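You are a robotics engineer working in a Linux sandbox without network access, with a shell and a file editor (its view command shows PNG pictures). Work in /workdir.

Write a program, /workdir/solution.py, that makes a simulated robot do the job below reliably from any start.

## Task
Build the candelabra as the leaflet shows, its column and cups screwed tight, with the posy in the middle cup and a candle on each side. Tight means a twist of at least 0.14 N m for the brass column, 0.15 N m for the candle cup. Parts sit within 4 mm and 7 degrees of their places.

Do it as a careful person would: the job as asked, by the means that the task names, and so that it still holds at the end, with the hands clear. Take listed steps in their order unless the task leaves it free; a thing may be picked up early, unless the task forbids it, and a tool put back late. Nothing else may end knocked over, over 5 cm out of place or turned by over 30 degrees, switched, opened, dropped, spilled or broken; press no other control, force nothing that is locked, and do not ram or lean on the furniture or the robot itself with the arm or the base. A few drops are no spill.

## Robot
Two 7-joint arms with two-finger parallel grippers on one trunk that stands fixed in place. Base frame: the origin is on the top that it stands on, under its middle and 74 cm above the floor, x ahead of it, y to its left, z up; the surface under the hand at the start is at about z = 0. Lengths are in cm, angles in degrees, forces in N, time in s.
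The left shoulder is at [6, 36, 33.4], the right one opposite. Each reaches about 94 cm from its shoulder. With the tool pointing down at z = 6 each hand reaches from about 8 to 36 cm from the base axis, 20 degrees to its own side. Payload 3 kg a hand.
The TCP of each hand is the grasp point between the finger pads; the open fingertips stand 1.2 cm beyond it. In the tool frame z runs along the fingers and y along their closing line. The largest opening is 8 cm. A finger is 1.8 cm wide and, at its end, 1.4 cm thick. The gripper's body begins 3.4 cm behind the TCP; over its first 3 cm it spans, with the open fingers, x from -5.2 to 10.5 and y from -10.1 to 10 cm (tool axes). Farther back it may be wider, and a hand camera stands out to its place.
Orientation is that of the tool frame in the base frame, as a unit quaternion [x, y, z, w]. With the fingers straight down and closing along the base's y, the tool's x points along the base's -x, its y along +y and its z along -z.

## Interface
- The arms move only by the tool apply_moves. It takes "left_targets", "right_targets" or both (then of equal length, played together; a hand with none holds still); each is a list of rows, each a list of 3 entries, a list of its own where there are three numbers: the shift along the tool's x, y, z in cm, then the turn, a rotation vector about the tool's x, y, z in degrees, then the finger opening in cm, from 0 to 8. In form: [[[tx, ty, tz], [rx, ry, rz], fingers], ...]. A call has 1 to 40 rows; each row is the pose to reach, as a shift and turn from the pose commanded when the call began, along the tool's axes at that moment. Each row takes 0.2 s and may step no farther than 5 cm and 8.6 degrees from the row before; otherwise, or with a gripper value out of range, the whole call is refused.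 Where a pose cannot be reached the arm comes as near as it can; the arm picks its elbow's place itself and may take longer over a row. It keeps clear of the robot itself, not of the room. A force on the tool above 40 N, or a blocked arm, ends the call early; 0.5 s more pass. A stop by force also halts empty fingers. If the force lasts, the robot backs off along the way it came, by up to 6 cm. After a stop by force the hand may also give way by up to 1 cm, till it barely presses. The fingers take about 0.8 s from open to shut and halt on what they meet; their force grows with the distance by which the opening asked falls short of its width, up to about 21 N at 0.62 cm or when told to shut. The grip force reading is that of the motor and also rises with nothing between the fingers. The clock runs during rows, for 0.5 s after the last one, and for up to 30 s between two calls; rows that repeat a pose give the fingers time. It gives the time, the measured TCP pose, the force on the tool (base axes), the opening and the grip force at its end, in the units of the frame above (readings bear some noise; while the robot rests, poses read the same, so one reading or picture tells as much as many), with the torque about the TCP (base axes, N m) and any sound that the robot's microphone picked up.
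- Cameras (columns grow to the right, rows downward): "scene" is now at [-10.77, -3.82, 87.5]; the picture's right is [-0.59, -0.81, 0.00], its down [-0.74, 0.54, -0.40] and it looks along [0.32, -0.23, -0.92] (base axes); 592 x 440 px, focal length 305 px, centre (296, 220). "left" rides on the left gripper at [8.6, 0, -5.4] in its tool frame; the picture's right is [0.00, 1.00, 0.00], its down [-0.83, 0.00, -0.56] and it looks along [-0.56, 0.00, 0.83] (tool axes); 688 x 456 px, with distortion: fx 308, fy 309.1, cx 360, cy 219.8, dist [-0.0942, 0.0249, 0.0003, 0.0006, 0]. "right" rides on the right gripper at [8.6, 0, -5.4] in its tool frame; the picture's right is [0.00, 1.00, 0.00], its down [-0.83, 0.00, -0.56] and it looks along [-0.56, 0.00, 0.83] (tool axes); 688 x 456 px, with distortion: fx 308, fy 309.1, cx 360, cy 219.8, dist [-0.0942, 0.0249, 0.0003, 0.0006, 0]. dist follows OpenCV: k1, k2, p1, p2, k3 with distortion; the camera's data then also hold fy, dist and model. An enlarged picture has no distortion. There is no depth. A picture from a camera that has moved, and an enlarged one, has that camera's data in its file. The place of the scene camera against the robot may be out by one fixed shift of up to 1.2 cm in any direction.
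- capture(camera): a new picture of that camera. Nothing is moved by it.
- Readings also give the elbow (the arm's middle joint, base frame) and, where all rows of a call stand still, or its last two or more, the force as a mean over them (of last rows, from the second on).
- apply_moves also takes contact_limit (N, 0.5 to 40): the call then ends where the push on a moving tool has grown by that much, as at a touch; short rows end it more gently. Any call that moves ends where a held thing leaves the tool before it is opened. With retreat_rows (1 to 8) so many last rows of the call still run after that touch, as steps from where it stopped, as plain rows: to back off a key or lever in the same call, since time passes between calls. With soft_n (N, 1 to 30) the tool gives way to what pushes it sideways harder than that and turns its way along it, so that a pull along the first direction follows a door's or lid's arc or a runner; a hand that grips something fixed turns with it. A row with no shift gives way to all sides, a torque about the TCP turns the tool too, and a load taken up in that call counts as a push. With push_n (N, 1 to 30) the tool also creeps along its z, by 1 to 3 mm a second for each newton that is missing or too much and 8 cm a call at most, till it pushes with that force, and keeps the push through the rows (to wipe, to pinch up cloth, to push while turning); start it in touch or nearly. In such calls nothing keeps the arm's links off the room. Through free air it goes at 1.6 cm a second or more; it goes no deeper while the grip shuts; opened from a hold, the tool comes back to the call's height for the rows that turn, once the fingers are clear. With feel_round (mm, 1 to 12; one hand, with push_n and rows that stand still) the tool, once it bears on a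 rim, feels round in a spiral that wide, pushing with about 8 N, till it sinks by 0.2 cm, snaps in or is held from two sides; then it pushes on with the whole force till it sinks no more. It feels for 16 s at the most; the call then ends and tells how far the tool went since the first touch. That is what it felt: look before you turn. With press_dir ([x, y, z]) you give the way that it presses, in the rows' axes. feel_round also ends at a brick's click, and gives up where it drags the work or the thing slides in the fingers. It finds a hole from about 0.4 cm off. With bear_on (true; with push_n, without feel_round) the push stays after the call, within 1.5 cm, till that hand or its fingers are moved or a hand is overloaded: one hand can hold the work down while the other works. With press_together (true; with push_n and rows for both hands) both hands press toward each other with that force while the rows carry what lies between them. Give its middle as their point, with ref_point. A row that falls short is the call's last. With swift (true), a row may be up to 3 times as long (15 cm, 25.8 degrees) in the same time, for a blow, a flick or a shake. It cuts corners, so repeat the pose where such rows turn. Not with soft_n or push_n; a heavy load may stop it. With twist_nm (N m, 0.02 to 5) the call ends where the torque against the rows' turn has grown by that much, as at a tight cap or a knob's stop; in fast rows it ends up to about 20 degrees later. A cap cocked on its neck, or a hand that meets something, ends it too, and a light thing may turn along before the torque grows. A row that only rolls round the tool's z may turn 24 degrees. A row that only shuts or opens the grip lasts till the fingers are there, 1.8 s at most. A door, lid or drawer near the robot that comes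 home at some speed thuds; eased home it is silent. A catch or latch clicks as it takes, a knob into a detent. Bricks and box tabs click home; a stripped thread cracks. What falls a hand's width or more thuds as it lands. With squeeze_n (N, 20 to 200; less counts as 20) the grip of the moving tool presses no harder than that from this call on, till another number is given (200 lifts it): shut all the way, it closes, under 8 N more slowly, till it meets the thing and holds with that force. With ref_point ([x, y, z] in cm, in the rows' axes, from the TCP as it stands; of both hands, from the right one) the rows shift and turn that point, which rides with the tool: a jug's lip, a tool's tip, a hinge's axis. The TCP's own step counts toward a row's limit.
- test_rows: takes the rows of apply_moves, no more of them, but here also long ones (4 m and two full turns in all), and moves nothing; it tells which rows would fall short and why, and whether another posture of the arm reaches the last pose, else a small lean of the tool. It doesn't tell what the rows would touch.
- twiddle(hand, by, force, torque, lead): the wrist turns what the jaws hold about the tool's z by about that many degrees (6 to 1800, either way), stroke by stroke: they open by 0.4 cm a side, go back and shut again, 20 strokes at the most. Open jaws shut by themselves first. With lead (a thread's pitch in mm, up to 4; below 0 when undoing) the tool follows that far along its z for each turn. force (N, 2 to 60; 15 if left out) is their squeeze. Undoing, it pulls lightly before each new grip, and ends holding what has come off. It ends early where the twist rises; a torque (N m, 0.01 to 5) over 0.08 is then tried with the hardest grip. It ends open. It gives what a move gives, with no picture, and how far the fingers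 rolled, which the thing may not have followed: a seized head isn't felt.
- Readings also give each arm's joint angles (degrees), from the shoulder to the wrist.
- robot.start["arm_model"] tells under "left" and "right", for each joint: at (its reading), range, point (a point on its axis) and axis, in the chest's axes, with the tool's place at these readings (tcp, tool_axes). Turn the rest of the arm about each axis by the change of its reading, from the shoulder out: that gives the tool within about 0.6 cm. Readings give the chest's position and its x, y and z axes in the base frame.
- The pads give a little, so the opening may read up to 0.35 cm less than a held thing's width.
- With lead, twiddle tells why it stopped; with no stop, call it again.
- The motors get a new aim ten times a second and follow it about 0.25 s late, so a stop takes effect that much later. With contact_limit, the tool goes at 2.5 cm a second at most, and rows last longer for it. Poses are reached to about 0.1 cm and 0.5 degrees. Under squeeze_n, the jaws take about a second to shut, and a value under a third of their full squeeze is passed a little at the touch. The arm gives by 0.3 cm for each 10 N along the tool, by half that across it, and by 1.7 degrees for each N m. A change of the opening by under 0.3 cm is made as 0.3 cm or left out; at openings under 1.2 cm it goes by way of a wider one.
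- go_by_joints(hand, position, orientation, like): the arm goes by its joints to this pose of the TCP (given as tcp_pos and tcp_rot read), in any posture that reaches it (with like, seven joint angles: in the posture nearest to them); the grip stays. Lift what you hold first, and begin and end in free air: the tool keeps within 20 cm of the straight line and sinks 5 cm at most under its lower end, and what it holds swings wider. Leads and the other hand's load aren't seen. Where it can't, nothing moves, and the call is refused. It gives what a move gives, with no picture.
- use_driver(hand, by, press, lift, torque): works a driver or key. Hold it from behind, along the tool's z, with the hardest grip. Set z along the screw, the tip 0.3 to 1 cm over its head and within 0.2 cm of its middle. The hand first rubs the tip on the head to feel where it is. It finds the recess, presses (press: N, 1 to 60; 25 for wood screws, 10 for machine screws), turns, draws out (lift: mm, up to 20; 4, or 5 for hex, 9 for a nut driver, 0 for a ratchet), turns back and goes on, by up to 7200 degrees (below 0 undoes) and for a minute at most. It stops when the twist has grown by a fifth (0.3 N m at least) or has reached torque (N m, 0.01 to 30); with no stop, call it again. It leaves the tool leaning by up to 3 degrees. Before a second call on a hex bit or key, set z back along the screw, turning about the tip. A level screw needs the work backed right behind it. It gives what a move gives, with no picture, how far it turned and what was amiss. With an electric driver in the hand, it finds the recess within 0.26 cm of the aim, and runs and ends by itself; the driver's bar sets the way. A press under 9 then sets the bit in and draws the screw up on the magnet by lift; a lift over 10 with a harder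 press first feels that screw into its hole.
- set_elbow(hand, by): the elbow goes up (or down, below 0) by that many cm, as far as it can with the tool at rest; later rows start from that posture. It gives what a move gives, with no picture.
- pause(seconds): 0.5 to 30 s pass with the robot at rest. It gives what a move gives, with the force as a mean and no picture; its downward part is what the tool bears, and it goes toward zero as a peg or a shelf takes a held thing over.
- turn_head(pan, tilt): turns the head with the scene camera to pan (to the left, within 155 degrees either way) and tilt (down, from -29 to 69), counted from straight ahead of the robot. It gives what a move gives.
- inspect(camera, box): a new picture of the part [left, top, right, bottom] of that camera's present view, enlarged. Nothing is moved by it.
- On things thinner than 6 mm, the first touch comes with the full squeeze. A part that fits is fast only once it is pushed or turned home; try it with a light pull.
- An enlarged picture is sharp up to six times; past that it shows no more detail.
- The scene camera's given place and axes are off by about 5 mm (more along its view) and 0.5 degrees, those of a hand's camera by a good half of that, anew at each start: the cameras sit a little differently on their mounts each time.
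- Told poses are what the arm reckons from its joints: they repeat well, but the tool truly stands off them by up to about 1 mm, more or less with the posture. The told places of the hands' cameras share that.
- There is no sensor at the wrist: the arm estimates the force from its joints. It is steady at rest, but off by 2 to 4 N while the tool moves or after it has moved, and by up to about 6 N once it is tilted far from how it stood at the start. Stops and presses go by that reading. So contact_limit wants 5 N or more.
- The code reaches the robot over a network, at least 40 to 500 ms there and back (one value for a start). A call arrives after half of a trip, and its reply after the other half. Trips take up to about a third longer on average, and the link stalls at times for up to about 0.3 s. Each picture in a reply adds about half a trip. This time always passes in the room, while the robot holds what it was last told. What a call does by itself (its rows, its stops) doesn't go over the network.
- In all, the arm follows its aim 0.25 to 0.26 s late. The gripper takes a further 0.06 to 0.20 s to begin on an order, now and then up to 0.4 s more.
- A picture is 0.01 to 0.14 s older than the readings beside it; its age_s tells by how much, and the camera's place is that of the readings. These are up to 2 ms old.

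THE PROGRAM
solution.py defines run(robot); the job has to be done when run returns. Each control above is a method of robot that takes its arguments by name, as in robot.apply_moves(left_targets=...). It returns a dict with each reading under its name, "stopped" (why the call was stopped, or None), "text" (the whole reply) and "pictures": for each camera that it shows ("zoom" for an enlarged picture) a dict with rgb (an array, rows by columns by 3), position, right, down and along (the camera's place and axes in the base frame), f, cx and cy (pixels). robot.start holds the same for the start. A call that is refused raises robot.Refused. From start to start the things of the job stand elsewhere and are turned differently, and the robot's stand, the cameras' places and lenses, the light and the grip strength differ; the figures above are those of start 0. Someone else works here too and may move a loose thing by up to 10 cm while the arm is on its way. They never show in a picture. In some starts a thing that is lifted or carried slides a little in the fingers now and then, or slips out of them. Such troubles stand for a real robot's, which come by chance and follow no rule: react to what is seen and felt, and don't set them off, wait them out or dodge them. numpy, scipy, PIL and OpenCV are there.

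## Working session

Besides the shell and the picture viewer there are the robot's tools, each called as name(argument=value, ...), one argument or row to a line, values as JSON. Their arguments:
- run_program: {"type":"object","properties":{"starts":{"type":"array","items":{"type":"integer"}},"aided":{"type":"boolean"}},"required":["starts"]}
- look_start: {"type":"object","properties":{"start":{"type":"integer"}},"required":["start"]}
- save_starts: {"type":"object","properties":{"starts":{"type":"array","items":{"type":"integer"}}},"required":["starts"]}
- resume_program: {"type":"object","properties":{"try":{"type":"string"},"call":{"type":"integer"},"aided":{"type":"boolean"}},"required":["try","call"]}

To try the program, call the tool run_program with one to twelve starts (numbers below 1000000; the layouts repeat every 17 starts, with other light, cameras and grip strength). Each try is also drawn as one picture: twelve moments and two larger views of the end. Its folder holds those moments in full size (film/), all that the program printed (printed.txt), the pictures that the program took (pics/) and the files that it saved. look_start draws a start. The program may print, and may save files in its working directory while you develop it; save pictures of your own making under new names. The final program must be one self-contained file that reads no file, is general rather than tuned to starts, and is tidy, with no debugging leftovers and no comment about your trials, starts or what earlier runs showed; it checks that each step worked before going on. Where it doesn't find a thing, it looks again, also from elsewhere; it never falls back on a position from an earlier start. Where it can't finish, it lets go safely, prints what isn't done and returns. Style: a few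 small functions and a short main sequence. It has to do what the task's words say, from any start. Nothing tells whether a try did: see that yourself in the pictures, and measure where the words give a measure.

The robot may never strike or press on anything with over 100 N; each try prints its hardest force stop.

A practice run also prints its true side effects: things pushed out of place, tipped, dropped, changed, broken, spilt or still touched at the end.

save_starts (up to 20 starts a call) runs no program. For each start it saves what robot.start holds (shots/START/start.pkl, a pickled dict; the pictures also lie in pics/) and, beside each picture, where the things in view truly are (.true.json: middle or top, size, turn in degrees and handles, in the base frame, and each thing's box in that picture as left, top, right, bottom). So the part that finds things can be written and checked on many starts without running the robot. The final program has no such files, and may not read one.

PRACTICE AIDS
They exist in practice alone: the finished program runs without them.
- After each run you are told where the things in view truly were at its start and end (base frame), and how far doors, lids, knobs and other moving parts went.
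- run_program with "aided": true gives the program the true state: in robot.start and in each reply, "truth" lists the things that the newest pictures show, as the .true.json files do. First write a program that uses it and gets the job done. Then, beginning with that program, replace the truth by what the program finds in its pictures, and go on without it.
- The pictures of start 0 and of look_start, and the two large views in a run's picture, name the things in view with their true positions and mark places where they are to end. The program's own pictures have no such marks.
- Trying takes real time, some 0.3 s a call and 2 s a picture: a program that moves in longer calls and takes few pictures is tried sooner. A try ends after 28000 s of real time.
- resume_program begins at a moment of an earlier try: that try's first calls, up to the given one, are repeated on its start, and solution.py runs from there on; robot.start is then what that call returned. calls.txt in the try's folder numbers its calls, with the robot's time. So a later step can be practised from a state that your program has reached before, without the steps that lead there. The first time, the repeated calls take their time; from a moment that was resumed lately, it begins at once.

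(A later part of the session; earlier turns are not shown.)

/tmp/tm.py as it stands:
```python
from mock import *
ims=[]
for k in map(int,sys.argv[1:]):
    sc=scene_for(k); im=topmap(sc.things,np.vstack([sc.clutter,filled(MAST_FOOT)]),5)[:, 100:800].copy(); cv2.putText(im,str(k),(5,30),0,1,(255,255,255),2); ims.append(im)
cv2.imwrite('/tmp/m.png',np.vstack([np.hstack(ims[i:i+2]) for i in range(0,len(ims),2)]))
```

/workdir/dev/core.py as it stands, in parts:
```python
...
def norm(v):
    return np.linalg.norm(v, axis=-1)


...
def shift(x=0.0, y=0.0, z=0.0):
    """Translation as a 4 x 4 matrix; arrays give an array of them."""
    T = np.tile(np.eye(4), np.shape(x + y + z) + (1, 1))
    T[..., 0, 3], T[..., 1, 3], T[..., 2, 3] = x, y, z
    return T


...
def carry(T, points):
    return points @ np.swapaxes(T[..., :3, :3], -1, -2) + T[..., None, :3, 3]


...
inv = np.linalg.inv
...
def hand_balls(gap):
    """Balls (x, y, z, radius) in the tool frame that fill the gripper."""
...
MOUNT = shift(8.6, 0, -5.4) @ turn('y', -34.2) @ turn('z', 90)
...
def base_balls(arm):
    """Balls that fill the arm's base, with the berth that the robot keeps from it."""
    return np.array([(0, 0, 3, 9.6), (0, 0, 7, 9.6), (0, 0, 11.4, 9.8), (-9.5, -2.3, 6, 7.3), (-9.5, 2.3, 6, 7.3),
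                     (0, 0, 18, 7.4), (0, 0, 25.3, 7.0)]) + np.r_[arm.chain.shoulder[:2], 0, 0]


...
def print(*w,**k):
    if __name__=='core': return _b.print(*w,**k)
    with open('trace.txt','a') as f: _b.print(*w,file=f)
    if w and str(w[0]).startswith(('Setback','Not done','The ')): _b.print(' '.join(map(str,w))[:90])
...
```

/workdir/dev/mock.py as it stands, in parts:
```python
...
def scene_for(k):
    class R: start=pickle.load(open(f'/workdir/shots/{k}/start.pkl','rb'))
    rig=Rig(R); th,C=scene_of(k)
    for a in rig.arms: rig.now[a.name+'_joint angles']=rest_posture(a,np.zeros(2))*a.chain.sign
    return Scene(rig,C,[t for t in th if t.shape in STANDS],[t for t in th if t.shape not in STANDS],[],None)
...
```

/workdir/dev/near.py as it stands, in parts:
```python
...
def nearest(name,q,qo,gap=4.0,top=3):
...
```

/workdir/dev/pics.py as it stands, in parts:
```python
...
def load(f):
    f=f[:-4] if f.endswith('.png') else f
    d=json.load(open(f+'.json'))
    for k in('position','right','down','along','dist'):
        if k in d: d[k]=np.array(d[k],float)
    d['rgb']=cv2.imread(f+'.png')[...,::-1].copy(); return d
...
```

```bash
cd /workdir; sed -n 1,75p runs/037_start14/trace.txt | cut -c1-230; cat dev/mock.py; cat dev/two
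```

```text
[    2]   left mount [ 0.01  0.17  0.15  0.08 -0.17  0.05] 0.91
[    5]   right mount [ 0.23 -0.01  0.22  0.01  0.05  0.15] 0.88
[   81]   survey 80.8 [('foot', 17.0, 12.6, 1.7, 0), ('branch', 37.0, 2.2, 4.4, 0), ('dish', 29.0, 34.9, 2.1, 0), ('dish', 36.0, 35.4, 2.1, 0), ('dish', 22.0, 34.4, 2.1, 0), ('column', 1.8, 22.9, 1.4, 92), ('cup', 37.1, 19.2, 1.7,
[   81]   site [28.   4.5] 150  4.82 8 12
[   81] MOVE foot [17.  12.6  1.7] right lean 0 z3.2 -> 0.0 cost 5.0 cpu 104
[  125]   look foot [16.2  13.8   1.55] moved [-0.76  1.2  -0.15] 0.0deg q 0.09 x 0.34 err [-5.3  -3.1  -0.15]
Setback: the foot is not where it was seen
[  202]   survey 202.3 [('foot', 21.5, 16.8, 1.7, 0), ('branch', 37.0, 2.2, 4.4, 0), ('dish', 29.0, 35.0, 2.1, 0), ('dish', 35.9, 35.5, 2.1, 0), ('dish', 21.9, 34.5, 2.1, 0), ('column', 1.5, 22.9, 1.4, 92), ('cup', 31.4, 22.3, 1.5
[  202]   site [26.5  4.5] 135  4.54 8 12
[  202] MOVE foot [21.5 16.8  1.7] right lean 10 z3.2 -> 0.0 cost 6.3 cpu 230
[  247]   look foot [21.53 16.86  1.69] moved [ 0.03  0.08 -0.02] 0.0deg q 0.93 x 0.98 err [ 0.03 -0.04 -0.01]
[  254]   gap 2.96 3.0
[  269]   load foot [26.55  4.46  4.66] moved [ 0.05 -0.04 -0.14] 0.3deg q 0.93 x 2.96 err [ 0.05 -0.14  0.06]
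[  269]   load foot [26.55  4.46  4.66] moved [ 0. -0. -0.] 0.0deg q 0.91 x 2.96 err [ 0.05 -0.14  0.06]
[  274]   lowered 0.04 [-1.   0.1 -9. ] row 8 (right hand): touch
[  277]   sight foot [26.42  4.49  1.62] moved [-0.08 -0.01 -0.08] 0.1deg q 0.96 x 0.97 err [ 0.02 -0.11 -0.08]
[  277] MOVE column [ 1.5 22.9  1.4] right lean -123 z2.7 -> ('station', array([ 39.2, -32.3,   2.3])) cost 0.7 cpu 245
[  306]   look column [ 2.08 22.8   1.49] moved [ 0.53 -0.14  0.07] 172.6deg q 0.95 x 0.78 err [ 0.08 -0.1   0.09]
[  306] MOVE column [ 2.1 22.8  1.5] right lean -44 z6.0 -> ('station', array([16.2, 13.2,  6.8])) cost 11.0 cpu 257
[  326]   look column [ 2.11 22.7   1.46] moved [ 0.04 -0.1  -0.03] 0.0deg q 0.89 x 0.86 err [ 0.11 -0.2   0.06]
      >> apply_moves right hand out of reach, approached as far as the arm can: row 13 (row 13: the arm would meet the robot's body; short by 0.3 cm and 0.0 degrees)
[  331]   gap 4.46 2.6
Setback: the column could not be gripped
[  407]   survey 407.3 [('branch', 37.0, 2.3, 4.4, 0), ('dish', 35.9, 35.5, 2.1, 0), ('dish', 28.9, 35.0, 2.1, 0), ('dish', 22.0, 34.6, 2.1, 0), ('column', 1.9, 22.9, 1.4, 92), ('cup', 28.8, 14.3, 1.7, 0), ('cup', 37.0, 19.3, 1.7,
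[  407] MOVE column [ 1.9 22.9  1.4] left lean -44 z5.8 -> ('station', array([16. , 12.9,  6.6])) cost 11.9 cpu 284
[  448]   look column [ 1.96 22.84  1.41] moved [ 0.08 -0.08 -0.02] 3.4deg q 0.92 x 0.86 err [-0.04 -0.06  0.01]
      >> apply_moves left hand out of reach, approached as far as the arm can: row 13 (row 13: the arm would meet the robot's body; short by 0.7 cm and 0.0 degrees)
[  453]   gap 4.5 2.6
Setback: the column could not be gripped
[  523]   survey 523.1 [('branch', 37.0, 2.3, 4.4, 0), ('dish', 29.0, 35.1, 2.1, 0), ('dish', 21.9, 34.6, 2.1, 0), ('dish', 36.0, 35.6, 2.1, 0), ('column', 1.6, 23.2, 1.4, 92), ('cup', 31.4, 22.4, 1.5, 90), ('cup', 37.1, 19.4, 1.7
[  523] MOVE column [ 1.6 23.2  1.4] right lean -124 z2.7 -> ('station', array([ 39.2, -32.3,   2.3])) cost 3.1 cpu 318
[  570]   look column [ 2.08 22.96  1.44] moved [ 0.52 -0.22  0.02] 173.6deg q 0.94 x 0.80 err [0.08 0.06 0.04]
[  570] MOVE column [ 2.1 23.   1.4] right lean -43 z5.9 -> ('station', array([16.2, 13.1,  6.7])) cost 12.3 cpu 329
[  592]   look column [ 2.08 22.81  1.41] moved [ 0.   -0.14 -0.03] 0.4deg q 0.94 x 0.88 err [ 0.08 -0.09  0.01]
      >> apply_moves right hand out of reach, approached as far as the arm can: row 12 (row 12: the arm would meet the robot's body; short by 0.4 cm and 0.0 degrees)
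[  597]   gap 4.46 2.6
Setback: the column could not be gripped
[  673]   survey 673.4 [('branch', 37.0, 2.2, 4.4, 0), ('dish', 22.0, 34.5, 2.1, 0), ('dish', 29.0, 35.0, 2.1, 0), ('dish', 36.0, 35.5, 2.1, 0), ('column', 1.6, 23.1, 1.4, 92), ('cup', 31.4, 22.4, 1.5, 90), ('cup', 28.8, 14.3, 1.7
[  673] MOVE column [ 1.6 23.1  1.4] right lean -124 z2.6 -> ('station', array([ 39.1, -32.4,   2.2])) cost 3.2 cpu 361
[  717]   look column [ 2.06 22.85  1.4 ] moved [ 0.45 -0.29 -0.02] 172.9deg q 0.95 x 0.78 err [ 0.06 -0.05  0.  ]
[  717] MOVE column [ 2.1 22.9  1.4] left lean -43 z5.7 -> ('station', array([16. , 12.9,  6.5])) cost 13.3 cpu 369
[  751]   look column [ 1.97 22.88  1.42] moved [-0.09  0.03  0.01] 0.2deg q 0.92 x 0.88 err [-0.03 -0.02  0.02]
      >> apply_moves left hand out of reach, approached as far as the arm can: row 13 (row 13: the arm would meet the robot's body; short by 0.5 cm and 0.0 degrees)
[  756]   gap 4.5 2.6
Setback: the column could not be gripped
[  826]   survey 825.9 [('branch', 37.0, 2.2, 4.5, 0), ('dish', 28.9, 35.0, 2.1, 0), ('dish', 21.9, 34.6, 2.1, 0), ('dish', 36.0, 35.5, 2.1, 0), ('column', 1.9, 22.9, 1.4, 92), ('cup', 31.3, 22.2, 1.5, 90), ('cup', 28.8, 14.2, 1.7
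[  826] MOVE column [ 1.9 22.9  1.4] right lean -44 z5.9 -> ('station', array([16.2, 13.1,  6.7])) cost 13.4 cpu 395
[  866]   look column [ 2.04 22.83  1.4 ] moved [ 0.15 -0.07 -0.03] 4.8deg q 0.86 x 0.87 err [ 0.04 -0.07 -0.  ]
      >> apply_moves right hand out of reach, approached as far as the arm can: row 12 (row 12: the arm would meet the robot's body; short by 0.7 cm and 0.0 degrees)
[  872]   gap 4.46 2.6
Setback: the column could not be gripped
Not done: a column is not in place; a branch is not in place; a dish is not in place; a dish is not in place; a dish is not in place; a cup is not in place; a cup is not in place; a cup is not in place; a posy is not in place; a c
from svs import *
import time,sys
def scene_for(k):
    class R: start=pickle.load(open(f'/workdir/shots/{k}/start.pkl','rb'))
    rig=Rig(R); th,C=scene_of(k)
    for a in rig.arms: rig.now[a.name+'_joint angles']=rest_posture(a,np.zeros(2))*a.chain.sign
    return Scene(rig,C,[t for t in th if t.shape in STANDS],[t for t in th if t.shape not in STANDS],[],None)
def gname(g): 
    return '(lean %.0f z%.1f)'%(np.degrees(np.arctan2(g.pose[2,0],-g.pose[2,2])),g.pose[2,3])
import json,glob
from PIL import Image
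from core import _draw as overlay
def pic_of(run,n,i):
    "picture n of a run, taken by arm i, with the calibrated mount"
    d=pickle.load(open(sorted(glob.glob(f'/workdir/runs/{run}/state_*'))[0],'rb')); f=glob.glob(f'/workdir/runs/{run}/pics/{n:03d}_*.json')[0]
    j=json.load(open(f)); j['rgb']=np.array(Image.open(f[:-4]+'png'))[...,:3]
    C=np.eye(4); C[:3,:3]=np.array([j['right'],j['down'],j['along']]).T; C[:3,3]=j['position']
    return Picture(j,C@inv(MOUNT)@d['arms'][i][0],d['arms'][i][1])
def state_of(run,t):
    f=min(glob.glob(f'/workdir/runs/{run}/state_*'),key=lambda f:abs(float(f.split('state_')[1][:-4])-t))
    k=int(run.split('start')[1])%17
    class R: start=pickle.load(open(f'/workdir/shots/{k}/start.pkl','rb'))
    sc=restored(R,f)
    for a in sc.rig.arms: sc.rig.now[a.name+'_joint angles']=rest_posture(a,np.zeros(2))*a.chain.sign
    return sc
def crop(im,u,r,s):
    x,y=map(int,u); return cv2.resize(im[max(y-r,0):y+r,max(x-r,0):x+r],(2*r*s,2*r*s),interpolation=cv2.INTER_CUBIC)
#!/bin/bash
# dev/two "args1" "args2": two dry runs side by side
cd /workdir; export OMP_NUM_THREADS=1 OPENBLAS_NUM_THREADS=1
./py dev/dry.py $1 > /tmp/d1.txt 2>&1 & ./py dev/dry.py $2 > /tmp/d2.txt 2>&1; wait; cat /tmp/d1.txt /tmp/d2.txt | cut -c1-420
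```

View /workdir/runs/037_start14/film.png

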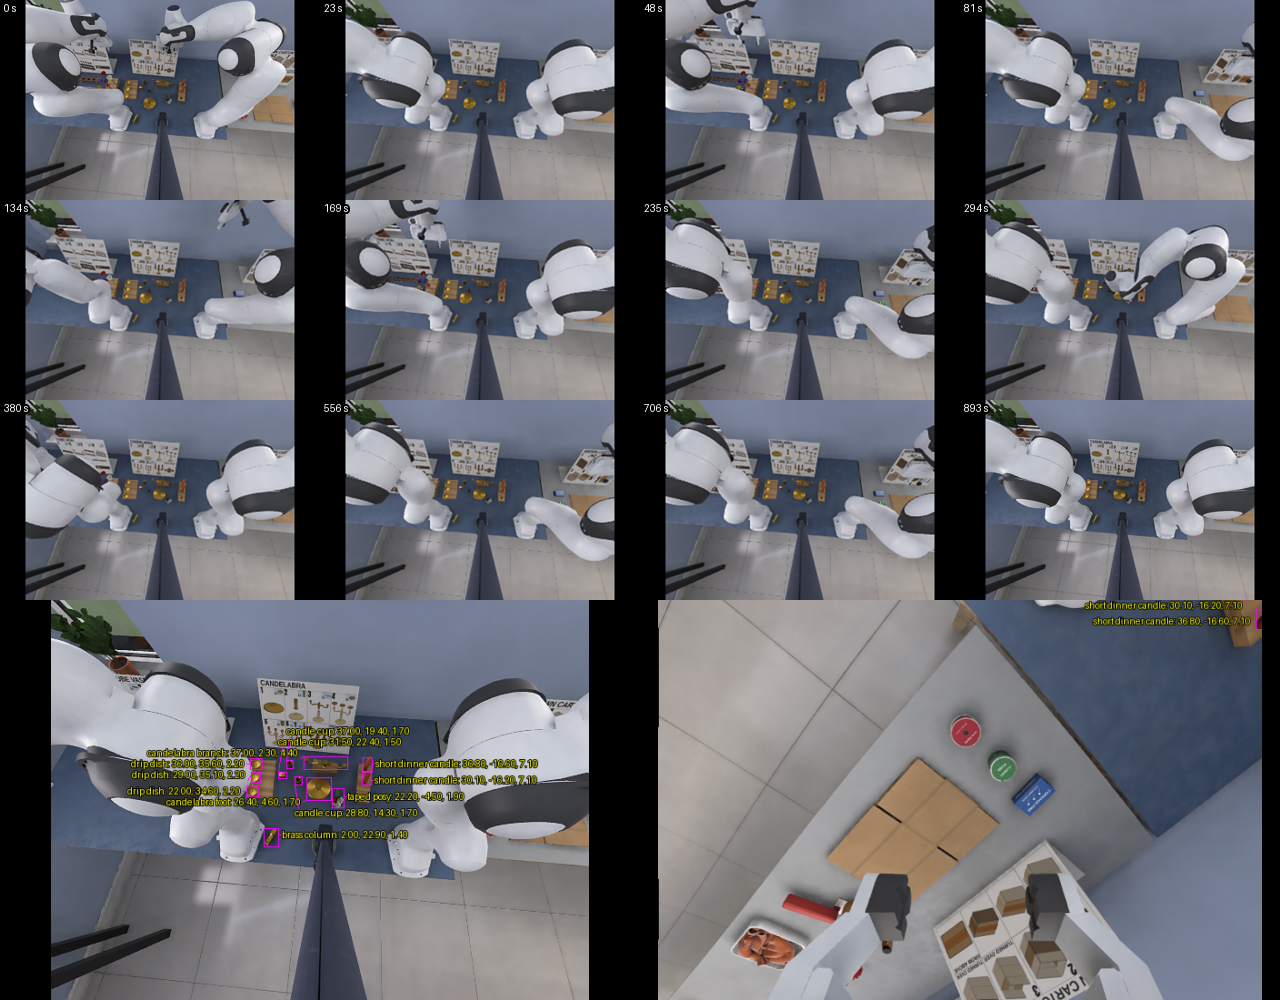

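```bash
cd /workdir; cat > /tmp/n14.py <<'E'
from mock import *
run='037_start14'
sc=scene_for(14)
for f in sorted(glob.glob(f'/workdir/runs/{run}/pics/*zoom*.json')):
    j=json.load(open(f)); C=np.eye(4); C[:3,:3]=np.array([j['right'],j['down'],j['along']]).T; C[:3,3]=j['position']
    T=C@inv(MOUNT)
    if norm(T[:2,3]-[2,23])>12: continue
    out=[]
    for back in (0,0.5):
        G=T@shift(z=6-back); H=hand_balls(4.5); M=carry(G,H[:,:3]); B=base_balls(sc.rig.arms[0])
        d=norm(M[:,None]-B[:,:3])-H[:,3,None]-B[:,3]; i,k=np.unravel_index(d.argmin(),d.shape)
        out.append('H%d-B%d %.2f at %s'%(i,k,d[i,k],(M[i]-[6,36,0]).round(1)))
    print(f[-14:],G[:3,3].round(1),'z',G[:3,2].round(2),'y',G[:3,1].round(2),out)
E
./py /tmp/n14.py; ls dev; sed -n 178,200p runs/037_start7/trace.txt | cut -c1-220
```

```text
/163_zoom.json [ 2.5 22.1  2.4] z [-0.28  0.43 -0.85] y [-0.87 -0.5   0.03] ['H20-B1 1.19 at [  5.1 -12.1   6.5]', 'H20-B1 1.43 at [  5.3 -12.3   7. ]']
/169_zoom.json [ 5.  21.4  2.1] z [-0.57  0.47 -0.67] y [0.62 0.78 0.02] ['H28-B1 0.99 at [  7.1 -10.7   5.7]', 'H28-B1 1.31 at [  7.4 -10.9   6. ]']
/227_zoom.json [ 4.5 21.3  2.2] z [-0.51  0.55 -0.66] y [0.65 0.75 0.12] ['H28-B1 1.28 at [  6.5 -11.5   6.6]', 'H28-B1 1.65 at [  6.8 -11.7   6.9]']
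/282_zoom.json [ 2.4 22.2  2.4] z [-0.18  0.51 -0.84] y [-0.84 -0.52 -0.13] ['H20-B1 1.04 at [  4.2 -12.2   7.9]', 'H20-B1 1.34 at [  4.3 -12.5   8.3]']
/289_zoom.json [ 4.9 21.4  2.2] z [-0.54  0.53 -0.65] y [0.63 0.77 0.11] ['H28-B1 1.10 at [  6.8 -11.1   6.6]', 'H28-B1 1.46 at [  7.1 -11.4   6.9]']
/345_zoom.json [ 2.7 22.2  2.4] z [-0.26  0.45 -0.85] y [-0.86 -0.51 -0.  ] ['H20-B1 1.07 at [  5.1 -12.    6.8]', 'H20-B1 1.33 at [  5.2 -12.2   7.3]']
/359_zoom.json [ 4.7 21.3  2.1] z [-0.52  0.55 -0.65] y [0.62 0.77 0.16] ['H28-B1 1.06 at [  6.5 -11.3   6.9]', 'H28-B1 1.43 at [  6.7 -11.5   7.2]']
/412_zoom.json [ 4.7 21.2  2.2] z [-0.54  0.51 -0.67] y [0.69 0.73 0.01] ['H35-B2 1.62 at [ -1.9 -13.4  12.9]', 'H19-B0 1.87 at [  0.1 -11.6   2.2]']
__pycache__
ba.py
base.py
core.py
dry.py
dtest.py
ex.py
fit0.py
he_left_0.npy
he_right_0.npy
hooks.py
kin.py
lg
log
mk.sh
mock.py
mont.py
near.py
pics.py
probe.pkl
prof.py
res
scene0.pkl
scene1.pkl
scene10.pkl
scene11.pkl
scene12.pkl
scene13.pkl
scene14.pkl
scene15.pkl
scene16.pkl
scene2.pkl
scene3.pkl
scene4.pkl
scene5.pkl
scene6.pkl
scene7.pkl
scene8.pkl
scene9.pkl
src_035
src_037
sub.py
sv.py
sv7b.pkl
svs.py
tw.py
two
w1.py
why.py
[ 1319]   stroke 19.7 twist 0.25 F [-1.1 -0.7 -1. ] [24.13  0.21 13.79] 0.7
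[ 1326]   stroke 19.7 twist 0.41 F [ 4.5  2.  -0.3] [24.13  0.3  13.76] 0.6
[ 1339] MOVE posy [  5.7 -13.2   4.7] left lean 55 z3.7 -> ('station', array([26. , 16. ,  2.7])) cost 15.0 cpu 282
[ 1365]   astray right [-18.   1.  18.  -2.  -0.   1.   0.] None
[ 1366]   astray right [-18.   1.  19.  -2.  -1.   1.   0.] None
[ 1378]   astray left [ -1.  12. -12.  -2.  21.   5.  -9.] None
[ 1384]   refused left [  28.  -42. -133.  110.   14.   75.   47.] [  32.  -49. -138.  108.   11.   69.   45.] [-93.   1.  19.  33.  -1. 141. -45.] go_by_joints was refused: it found no way there; nothing moved
      >> apply_moves left hand out of reach, approached as far as the arm can: row 3 (row 3: the arm would meet the robot's body; short by 2.5 cm and 0.0 degrees)
[ 1387]   astray left [-2.  2.  2.  1.  0.  2.  1.] None
[ 1387]   refused left [  30.  -47. -136.  109.   12.   71.   47.] [  32.  -49. -138.  108.   11.   69.   45.] [-93.   1.  18.  33.  -1. 141. -45.] go_by_joints was refused: it found no way there; nothing moved
      >> apply_moves left hand out of reach, approached as far as the arm can: row 1 (row 1: the arm would meet the robot's body; short by 1.2 cm and 0.0 degrees)
[ 1388]   astray left [-2.  2.  2.  1.  0.  2.  1.] None
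[ 1388]   refused left [  30.  -47. -136.  109.   12.   71.   47.] [  32.  -49. -138.  108.   11.   69.   45.] [-93.   1.  18.  33.  -1. 141. -45.] go_by_joints was refused: it found no way there; nothing moved
      >> apply_moves left hand out of reach, approached as far as the arm can: row 1 (row 1: the arm would meet the robot's body; short by 1.2 cm and 0.0 degrees)
[ 1389]   astray left [-2.  2.  2.  1.  0.  2.  1.] None
[ 1389]   refused left [  30.  -47. -136.  109.   12.   71.   47.] [  32.  -49. -138.  108.   11.   69.   45.] [-93.   1.  18.  33.  -1. 141. -45.] go_by_joints was refused: it found no way there; nothing moved
      >> apply_moves left hand out of reach, approached as far as the arm can: row 1 (row 1: the arm would meet the robot's body; short by 1.2 cm and 0.0 degrees)
[ 1390]   astray left [-2.  2.  2.  1.  0.  2.  1.] None
[ 1390]   refused left [  30.  -47. -136.  109.   12.   71.   47.] [  32.  -49. -138.  108.   11.   69.   45.] [-93.   1.  18.  33.  -1. 141. -45.] go_by_joints was refused: it found no way there; nothing moved
      >> apply_moves left hand out of reach, approached as far as the arm can: row 1 (row 1: the arm would meet the robot's body; short by 1.2 cm and 0.0 degrees)
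[ 1392]   astray left [-2.  2.  2.  1.  0.  2.  1.] None
Setback: no clear way for the left arm
[ 1399]   astray left [  4.  31. -38.  -4.  52.  19. -18.] None
```

```bash
cd /workdir; cat > /tmp/n7.py <<'E'
from near import *
qo=np.array([-93,1,18,33,-1,141,-45.])
for q in ([28,-42,-133,110,14,75,47],[30,-47,-136,109,12,71,47],[32,-49,-138,108,11,69,45]):
    print(nearest('left',np.array(q,float),qo,gap=4.0,top=4))
E
./py /tmp/n7.py; sed -n 200,215p runs/037_start7/trace.txt | cut -c1-220; cat dev/dry.py; ./py /tmp/tm.py 7
```

```text
L9-mast20 2.4 at [-17.   3.  48.]; H28-oth16 2.8 at [ -1. -24.  18.]; H13-ped1 10.2 at [ -0. -12.  14.]; L9-sh1 27.6 at [-17.   3.  48.]
H28-oth16 1.7 at [ -1. -25.  13.]; L9-mast19 3.7 at [-18.   2.  44.]; H20-ped1 7.4 at [-7. -9. 13.]; L9-sh1 28.0 at [-18.   2.  44.]
H28-oth18 0.9 at [ -1. -25.  11.]; L9-mast18 3.8 at [-18.   2.  43.]; H20-ped1 6.6 at [-7. -9. 11.]; L9-sh1 28.4 at [-18.   2.  43.]
[ 1399]   astray left [  4.  31. -38.  -4.  52.  19. -18.] None
[ 1402]   astray left [ -1.  12. -12.  -2.  21.   5.  -9.] None
[ 1403]   astray left [ -1.  12. -12.  -2.  21.   5.  -9.] None
[ 1404]   astray left [ -1.  11. -11.  -2.  19.   5.  -8.] None
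[ 1405]   astray left [ -1.  11. -11.  -2.  19.   5.  -8.] None
[ 1406]   astray left [ -1.   9. -10.  -1.  17.   4.  -7.] None
Setback: no clear way for the left arm
[ 1408]   astray left [ -1.   9. -10.  -1.  17.   4.  -7.] None
[ 1410]   astray left [-1.  8. -8. -1. 14.  3. -6.] None
[ 1411]   astray left [ -1.  11. -12.  -2.  20.   5.  -8.] None
[ 1412]   astray left [ -1.  11. -12.  -2.  20.   5.  -8.] None
[ 1413]   astray left [ -1.  11. -12.  -2.  20.   5.  -8.] None
[ 1414]   astray left [ -1.  10. -10.  -1.  18.   4.  -8.] None
Setback: no clear way for the left arm
[ 1416]   astray left [ -1.  10. -10.  -1.  18.   4.  -8.] None
[ 1417]   astray left [-1.  9. -9. -1. 16.  4. -7.] None
"kinematic rehearsal of the whole program on stored layouts: ./py dev/dry.py k... [-v]"
from mock import *
import core,collections
V='-v' in sys.argv
class Fake:
    class Refused(Exception): pass
    def __init__(s,sc): s.sc=sc; s.start=sc.rig.robot.start; s.t=0; s.n=collections.Counter(); s.worst=(9,); s.want=0; s.notes=[]
    def put(s,a,q,**k):
        T=a.chain.frames(q)[2]; s.n['calls']+=1
        return {a.name+'_joint angles':q*a.chain.sign,a.name+'_tcp_pos':T[:3,3],a.name+'_tcp_rot':Rotation.from_matrix(T[:3,:3]).as_quat(),'stopped':None,'text':'','t':s.t,**k}
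    def watch(s,a,Q,what):
        sp=Space(a,s.sc.obstacles()); T=a.chain.frames(Q)[2]; k=slice(20,44) if what=='line' else slice(0,None)
        room=min(sp.room(carry(T,sp.balls[k,:3]),sp.balls[k,3]).min(),sp.room(a.chain.balls(Q)[:,6:],Chain.RADII[6:]).min())
        sp.room=lambda m,r:np.full(m.shape[:-1],50.); sp.balls,sp.need=sp.balls[:44],sp.need[:44]; body=sp.ease(Q).min()*1.2
        if room<-.1 or body<.4:
            import traceback; fs=[f.name for f in traceback.extract_stack()]; f=[n for n in fs if n not in('line','play','call','apply_moves','watch','through','grip','go_by_joints','swing')][-1]
            M=np.concatenate([carry(T,sp.balls[20:,:3]),a.chain.balls(Q)],1); d=sp.tree.query(M)[0]-np.r_[sp.balls[20:,3],Chain.RADII]; i=np.unravel_index(d.argmin(),d.shape)
            if not any(n.startswith('%s %s '%(s.label,f)) for n in s.notes): s.notes.append('%s %s %s room %.1f body %.1f ball %d at %s'%(s.label,f,a.name[0],room,body,i[1]+20,sp.tree.data[sp.tree.query(M[i])[1]].round()))
    def go_by_joints(s,hand,position,orientation,like):
        a=s.sc.rig.arms[hand=='right']; q=np.array(like)*a.chain.sign; s.watch(a,np.linspace(a.joints,q,8),'swing'); s.t+=1.2+abs(q-a.joints).max()/50; s.n['swings']+=1
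        return s.put(a,q)
    def apply_moves(s,left_targets=None,right_targets=None,**o):
        a=s.sc.rig.arms[left_targets is None]; q=a.joints; Q=[]; rows=left_targets or right_targets; last=np.zeros(6)
        assert len(rows)<=40
        for r in rows:
            x=np.r_[r[0],r[1]]; d=between(nudge(last),nudge(x)); last=x
            assert norm(d[:3])<=5 and (norm(d[3:])<=8.6 or norm(d[3:5])<.01 and abs(d[5])<=24),(d,s.label)
            q,m=a.chain.follow(q[None],(a.aim@nudge(x))[None]); q=q[0]; Q.append(q)
        if m[0]>.3: s.notes.append('%s miss %.1f'%(s.label,m[0]))
        s.t+=.6+.2*len(rows); s.watch(a,np.array(Q),'line')
        return s.put(a,q,**{a.name+'_finger_gap':rows[-1][2] or s.want})
core.trace=lambda *w:print("     ",*w,round(time.process_time()),flush=True) if V and w[0] in('site','   rehearsal:','astray') else None
core.sight=core.look_again=lambda arm,thing:thing.pose
core.see_load=lambda arm:None
core.search=core.refine=lambda shape,pose,*a,**k:(pose,1.)
core.Arm.picture=lambda *a,**k:None
_stroke=core.stroke; _route=Space.route
def stroke(arm,grip,part,deg): _stroke(arm,grip,part,deg); return deg*(1 if deg==NIP else 5),.3*(deg==NIP)
core.stroke=stroke; core.checkpoint=lambda s:None
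def rehearsal(k,sc=None):
    sc=sc or scene_for(k); R=sc.rig.robot=Fake(sc); t0=time.process_time(); out=[]; R.label=''
    def route(self,a,b,*k):
        t=time.process_time(); r=_route(self,a,b,*k); t=time.process_time()-t
        if t>2.5 or r is None and self.margin<.5: R.notes.append('%s route m%.1f %s %.0fs'%(R.label,self.margin,r and len(r),t))
        return r
    Space.route=route
    for a in sc.rig.arms: sc.rig.now.update(R.put(a,a.joints)); a.aim=a.measured
    try:
        if sc.site is None: choose_site(sc)
        out.append('site %s %.0f (%.0fs):'%(sc.site[:2,3].round(),bearing(sc.site[:,0]),time.process_time()-t0))
        for _ in range(30):
            if not sc.due: break
            m=next_move(sc); R.want=m.grip.width if m.grip else 0; R.label=m.thing.shape.name
            out.append('SHOVE' if not m.grip else '%s%s%s%s'%(m.thing.shape.name[:3],m.arm.name[0].upper(),gname(m.grip).split()[1],'' if m.step else '*')+'!'*(m.grip.back==.65))
            carry_out(sc,m)
        R.label='end'; core.withdraw(sc)
    except Failed as why: out.append('FAILED: %s'%why)
    print(k,*out,'| t %.0f swings %d cpu %.0f'%(R.t,R.n['swings'],time.process_time()-t0),flush=True)
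    if R.notes: print('     ','; '.join(list(dict.fromkeys(R.notes))[:7]),flush=True)
if __name__=='__main__':
    for k in [int(x) for x in sys.argv[1:] if x!='-v']: rehearsal(k)
```

```bash
cd /workdir; cat /tmp/tm.py; ls /tmp/*.png | head; grep -h "MOVE posy\|MOVE column\|  site" runs/037_start*/trace.txt | cut -c1-150 | head -70
```

```text
from mock import *
ims=[]
for k in map(int,sys.argv[1:]):
    sc=scene_for(k); im=topmap(sc.things,np.vstack([sc.clutter,filled(MAST_FOOT)]),5)[:, 100:800].copy(); cv2.putText(im,str(k),(5,30),0,1,(255,255,255),2); ims.append(im)
cv2.imwrite('/tmp/m.png',np.vstack([np.hstack(ims[i:i+2]) for i in range(0,len(ims),2)]))
/tmp/a.png
/tmp/m.png
/tmp/m1.png
/tmp/m2.png
/tmp/n.png
[   94]   site [40. -6.] 75  4.31 7 12
[  180] MOVE column [ 12.4 -16.4   1.4] left lean -90 z2.8 -> ('station', array([ 25. , -14.3,   2.1])) cost 2.5 cpu 160
[  231] MOVE column [ 25.  -15.    1.4] left lean 75 z5.9 -> ('station', array([ 16.2, -16.4,   6.3])) cost 12.7 cpu 170
[  287] MOVE column [ 16.  -16.5   3.5] left lean 0 z6.0 -> 0.0 cost 4.4 cpu 175
[ 1471] MOVE posy [ 20.7 -57.9   1.9] right lean -62 z3.9 -> 0.0 cost 9.2 cpu 248
[   67]   site [11.5  0. ] 105  7.17 10 12
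[   61]   site [24.7 -2.2] 105 stays 2.59 7 12
[   61] MOVE column [23.6 13.6  1.4] right lean -52 z5.9 -> ('station', array([16.3, 13.3,  6.5])) cost 12.2 cpu 129
[  158] MOVE column [23.3  6.   1.4] right lean 90 z2.8 -> ('station', array([24.3, 12. ,  2.1])) cost -0.4 cpu 159
[  190] MOVE column [23.5  6.1  1.4] right lean -52 z5.9 -> ('station', array([16.3, 13.3,  6.5])) cost 12.2 cpu 169
[  228] MOVE column [16.  13.5  3.5] right lean 0 z6.0 -> 0.0 cost 4.8 cpu 173
[ 1229] MOVE posy [  6.  -16.8   1.9] left lean 75 z3.9 -> 0.0 cost 12.3 cpu 259
[   81]   site [28.   4.5] 150  4.82 8 12
[  202]   site [26.5  4.5] 135  4.54 8 12
[  277] MOVE column [ 1.5 22.9  1.4] right lean -123 z2.7 -> ('station', array([ 39.2, -32.3,   2.3])) cost 0.7 cpu 245
[  306] MOVE column [ 2.1 22.8  1.5] right lean -44 z6.0 -> ('station', array([16.2, 13.2,  6.8])) cost 11.0 cpu 257
[  407] MOVE column [ 1.9 22.9  1.4] left lean -44 z5.8 -> ('station', array([16. , 12.9,  6.6])) cost 11.9 cpu 284
[  523] MOVE column [ 1.6 23.2  1.4] right lean -124 z2.7 -> ('station', array([ 39.2, -32.3,   2.3])) cost 3.1 cpu 318
[  570] MOVE column [ 2.1 23.   1.4] right lean -43 z5.9 -> ('station', array([16.2, 13.1,  6.7])) cost 12.3 cpu 329
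[  673] MOVE column [ 1.6 23.1  1.4] right lean -124 z2.6 -> ('station', array([ 39.1, -32.4,   2.2])) cost 3.2 cpu 361
[  717] MOVE column [ 2.1 22.9  1.4] left lean -43 z5.7 -> ('station', array([16. , 12.9,  6.5])) cost 13.3 cpu 369
[  826] MOVE column [ 1.9 22.9  1.4] right lean -44 z5.9 -> ('station', array([16.2, 13.1,  6.7])) cost 13.4 cpu 395
[   68]   site [15.1  0.7] 60 stays 4.27 10 12
[   68] MOVE column [ 2.  18.2  1.4] left lean 75 z5.9 -> ('station', array([17.6, 14.8,  6.3])) cost 16.5 cpu 141
[  121] MOVE column [ 2.4 18.3  1.4] left lean -90 z2.8 -> ('station', array([ 30.5, -32.5,   2.1])) cost 9.2 cpu 179
[  209] MOVE column [ 31.  -33.    1.4] right lean 75 z5.9 -> ('station', array([30.8, -6. ,  6.3])) cost 13.8 cpu 190
[  268] MOVE column [31.  -6.   3.5] right lean 0 z6.0 -> 0.0 cost 5.4 cpu 195
[ 1234] MOVE posy [  8.7 -12.8   2. ] left lean 54 z3.8 -> ('station', array([ 30.5, -33.5,   2.7])) cost 19.7 cpu 274
[ 1354] MOVE posy [  8.7 -12.6   2. ] left lean -53 z3.8 -> ('station', array([ 30.3, -33. ,   2.7])) cost 21.1 cpu 318
[ 1457] MOVE posy [ 31.  -33.    1.9] right lean -62 z3.9 -> 0.0 cost 8.3 cpu 331
[   68]   site [14.7 -1.6] 120 stays 4.32 8 12
[   68] MOVE column [ 3.3 15.2  1.4] right lean 110 z5.9 -> ('station', array([ 41.3, -34.7,   1.8])) cost 2.3 cpu 134
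[  135] MOVE column [ 43.  -33.    1.4] right lean -52 z5.9 -> ('station', array([ 43.1, -32.6,   6.5])) cost 13.4 cpu 142
[  178] MOVE column [ 43.  -33.    3.5] right lean 0 z6.0 -> 0.0 cost 5.9 cpu 146
[ 1136] MOVE posy [  9.  -18.2   1.9] right lean -75 z3.9 -> ('station', array([ 42.3, -33. ,   2.7])) cost 14.2 cpu 235
[ 1187] MOVE posy [ 43.  -33.    1.9] right lean -75 z3.9 -> 0.0 cost 6.5 cpu 242
[   65]   site [ 15.9 -13.2] 150 stays 4.11 12 11
[   65]   site [22.  -7.5] 165  4.67 12 12
[  133] MOVE column [17.1  0.6  1.4] left lean -65 z2.8 -> ('station', array([ 21.5, -21. ,   2.1])) cost 3.1 cpu 280
[  142] MOVE column [17.2  0.4  1.4] left lean -90 z5.9 -> ('station', array([ 24.4, -21. ,   1.8])) cost 2.6 cpu 288
[  186] MOVE column [ 22.  -21.    1.4] left lean 75 z5.9 -> ('station', array([ 22. , -20.8,   6.3])) cost 14.2 cpu 294
[  222] MOVE column [ 22.  -21.    3.5] left lean 0 z6.0 -> 0.0 cost 4.8 cpu 297
[ 1082] MOVE posy [  3.5 -19.6   1.9] right lean -57 z4.0 -> ('station', array([24.6,  7.5,  2.6])) cost 15.4 cpu 356
[ 1187] MOVE posy [  3.9 -19.8   1.9] right lean -56 z3.3 -> ('station', array([22.4,  7.5,  2.7])) cost 15.5 cpu 395
[ 1291] MOVE posy [  3.4 -19.5   1.9] right lean 73 z4.1 -> ('station', array([24.5,  7.5,  2.7])) cost 16.7 cpu 421
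[ 1351] MOVE posy [25.   7.5  1.9] left lean -62 z3.9 -> 0.0 cost 7.8 cpu 433
[   66]   site [ 14.5 -10.5] 150  6.29 7 2
[   66]   site [ 38.5 -25.5] 75  6.3 7 12
[  139] MOVE column [ 27.3 -48.    1.4] right lean -52 z5.9 -> ('station', array([ 42.7, -63.3,   6.5])) cost 12.4 cpu 207
[  165] MOVE column [ 27.3 -47.9   1.4] right lean 110 z5.9 -> ('station', array([ 43. , -60.7,   1.8])) cost 4.1 cpu 216
[  209] MOVE column [ 43.  -63.    1.4] right lean -52 z5.9 -> ('station', array([ 42.7, -63.3,   6.5])) cost 12.0 cpu 224
[  243] MOVE column [ 43.  -63.    3.5] right lean 0 z6.0 -> 0.0 cost 5.3 cpu 227
[ 1290] MOVE posy [  7.3 -49.7   1.9] right SHOVE ->  cost 1.8 cpu 341
[ 1335] MOVE posy [ 10.5 -51.1   1.7] right lean -56 z3.9 -> ('station', array([ 12.5, -13.4,   2.7])) cost 18.7 cpu 349
[ 1381] MOVE posy [ 13.  -13.5   1.9] left lean -62 z3.9 -> 0.0 cost 8.7 cpu 357
[ 1480] MOVE posy [ 13.  -14.7   1.9] left lean -75 z3.9 -> 0.0 cost 10.0 cpu 372
[   74]   site [24.3  0.5] 165 stays 2.74 7 12
[   74] MOVE column [11.4 -2.3  1.4] left lean -92 z5.8 -> ('station', array([ 38.5, -18.8,   2.3])) cost -2.0 cpu 149
[  119] MOVE column [11.3 -2.3  1.4] left lean 180 z3.5 -> ('station', array([ 38.5, -16.5,   2. ])) cost 1.1 cpu 159
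[  154] MOVE column [ 38.5 -16.5   1.4] right lean -52 z5.9 -> ('station', array([ 38.8, -16.7,   6.5])) cost 11.3 cpu 167
[  262] MOVE column [ 27.2 -14.5   1.4] right lean 180 z3.5 -> ('station', array([ 38.6, -16.5,   2. ])) cost 1.6 cpu 193
[  310] MOVE column [ 38.5 -16.5   1.4] left lean -52 z5.9 -> ('station', array([ 38.5, -16.1,   6.5])) cost 13.2 cpu 200
[  358] MOVE column [ 38.5 -16.5   3.5] left lean 0 z6.0 -> 0.0 cost 5.1 cpu 204
[ 1339] MOVE posy [  5.7 -13.2   4.7] left lean 55 z3.7 -> ('station', array([26. , 16. ,  2.7])) cost 15.0 cpu 282
[   65]   site [23.1  9.9] 15 stays 3.18 7 12
[   65] MOVE column [8.  0.4 1.4] right SHOVE ->  cost 1.5 cpu 216
[  117] MOVE column [ 8.7 -3.5  1.4] left lean 100 z2.8 -> ('station', array([ 40. , -21.8,   2.4])) cost -1.1 cpu 227
[  163] MOVE column [ 40.  -21.    1.4] right lean -52 z5.9 -> ('station', array([ 40.3, -21.3,   6.5])) cost 11.6 cpu 234
[  208] MOVE column [ 40.  -21.    3.5] right lean 0 z6.0 -> 0.0 cost 5.0 cpu 237
[ 1126] MOVE posy [ 25.9 -29.5   1.9] left lean -75 z3.9 -> 0.0 cost 8.8 cpu 357
```

```bash
cd /workdir; ./py /tmp/tm.py 7 14 1 3; ls runs/037_start7/state_*
```

```text
runs/037_start7/state_00073.5.pkl
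runs/037_start7/state_00118.7.pkl
runs/037_start7/state_00153.8.pkl
runs/037_start7/state_00261.5.pkl
runs/037_start7/state_00309.9.pkl
runs/037_start7/state_00358.5.pkl
runs/037_start7/state_00521.8.pkl
runs/037_start7/state_00566.9.pkl
runs/037_start7/state_00612.9.pkl
runs/037_start7/state_00649.8.pkl
runs/037_start7/state_00729.9.pkl
runs/037_start7/state_00910.3.pkl
runs/037_start7/state_01074.3.pkl
runs/037_start7/state_01134.8.pkl
runs/037_start7/state_01338.6.pkl
```

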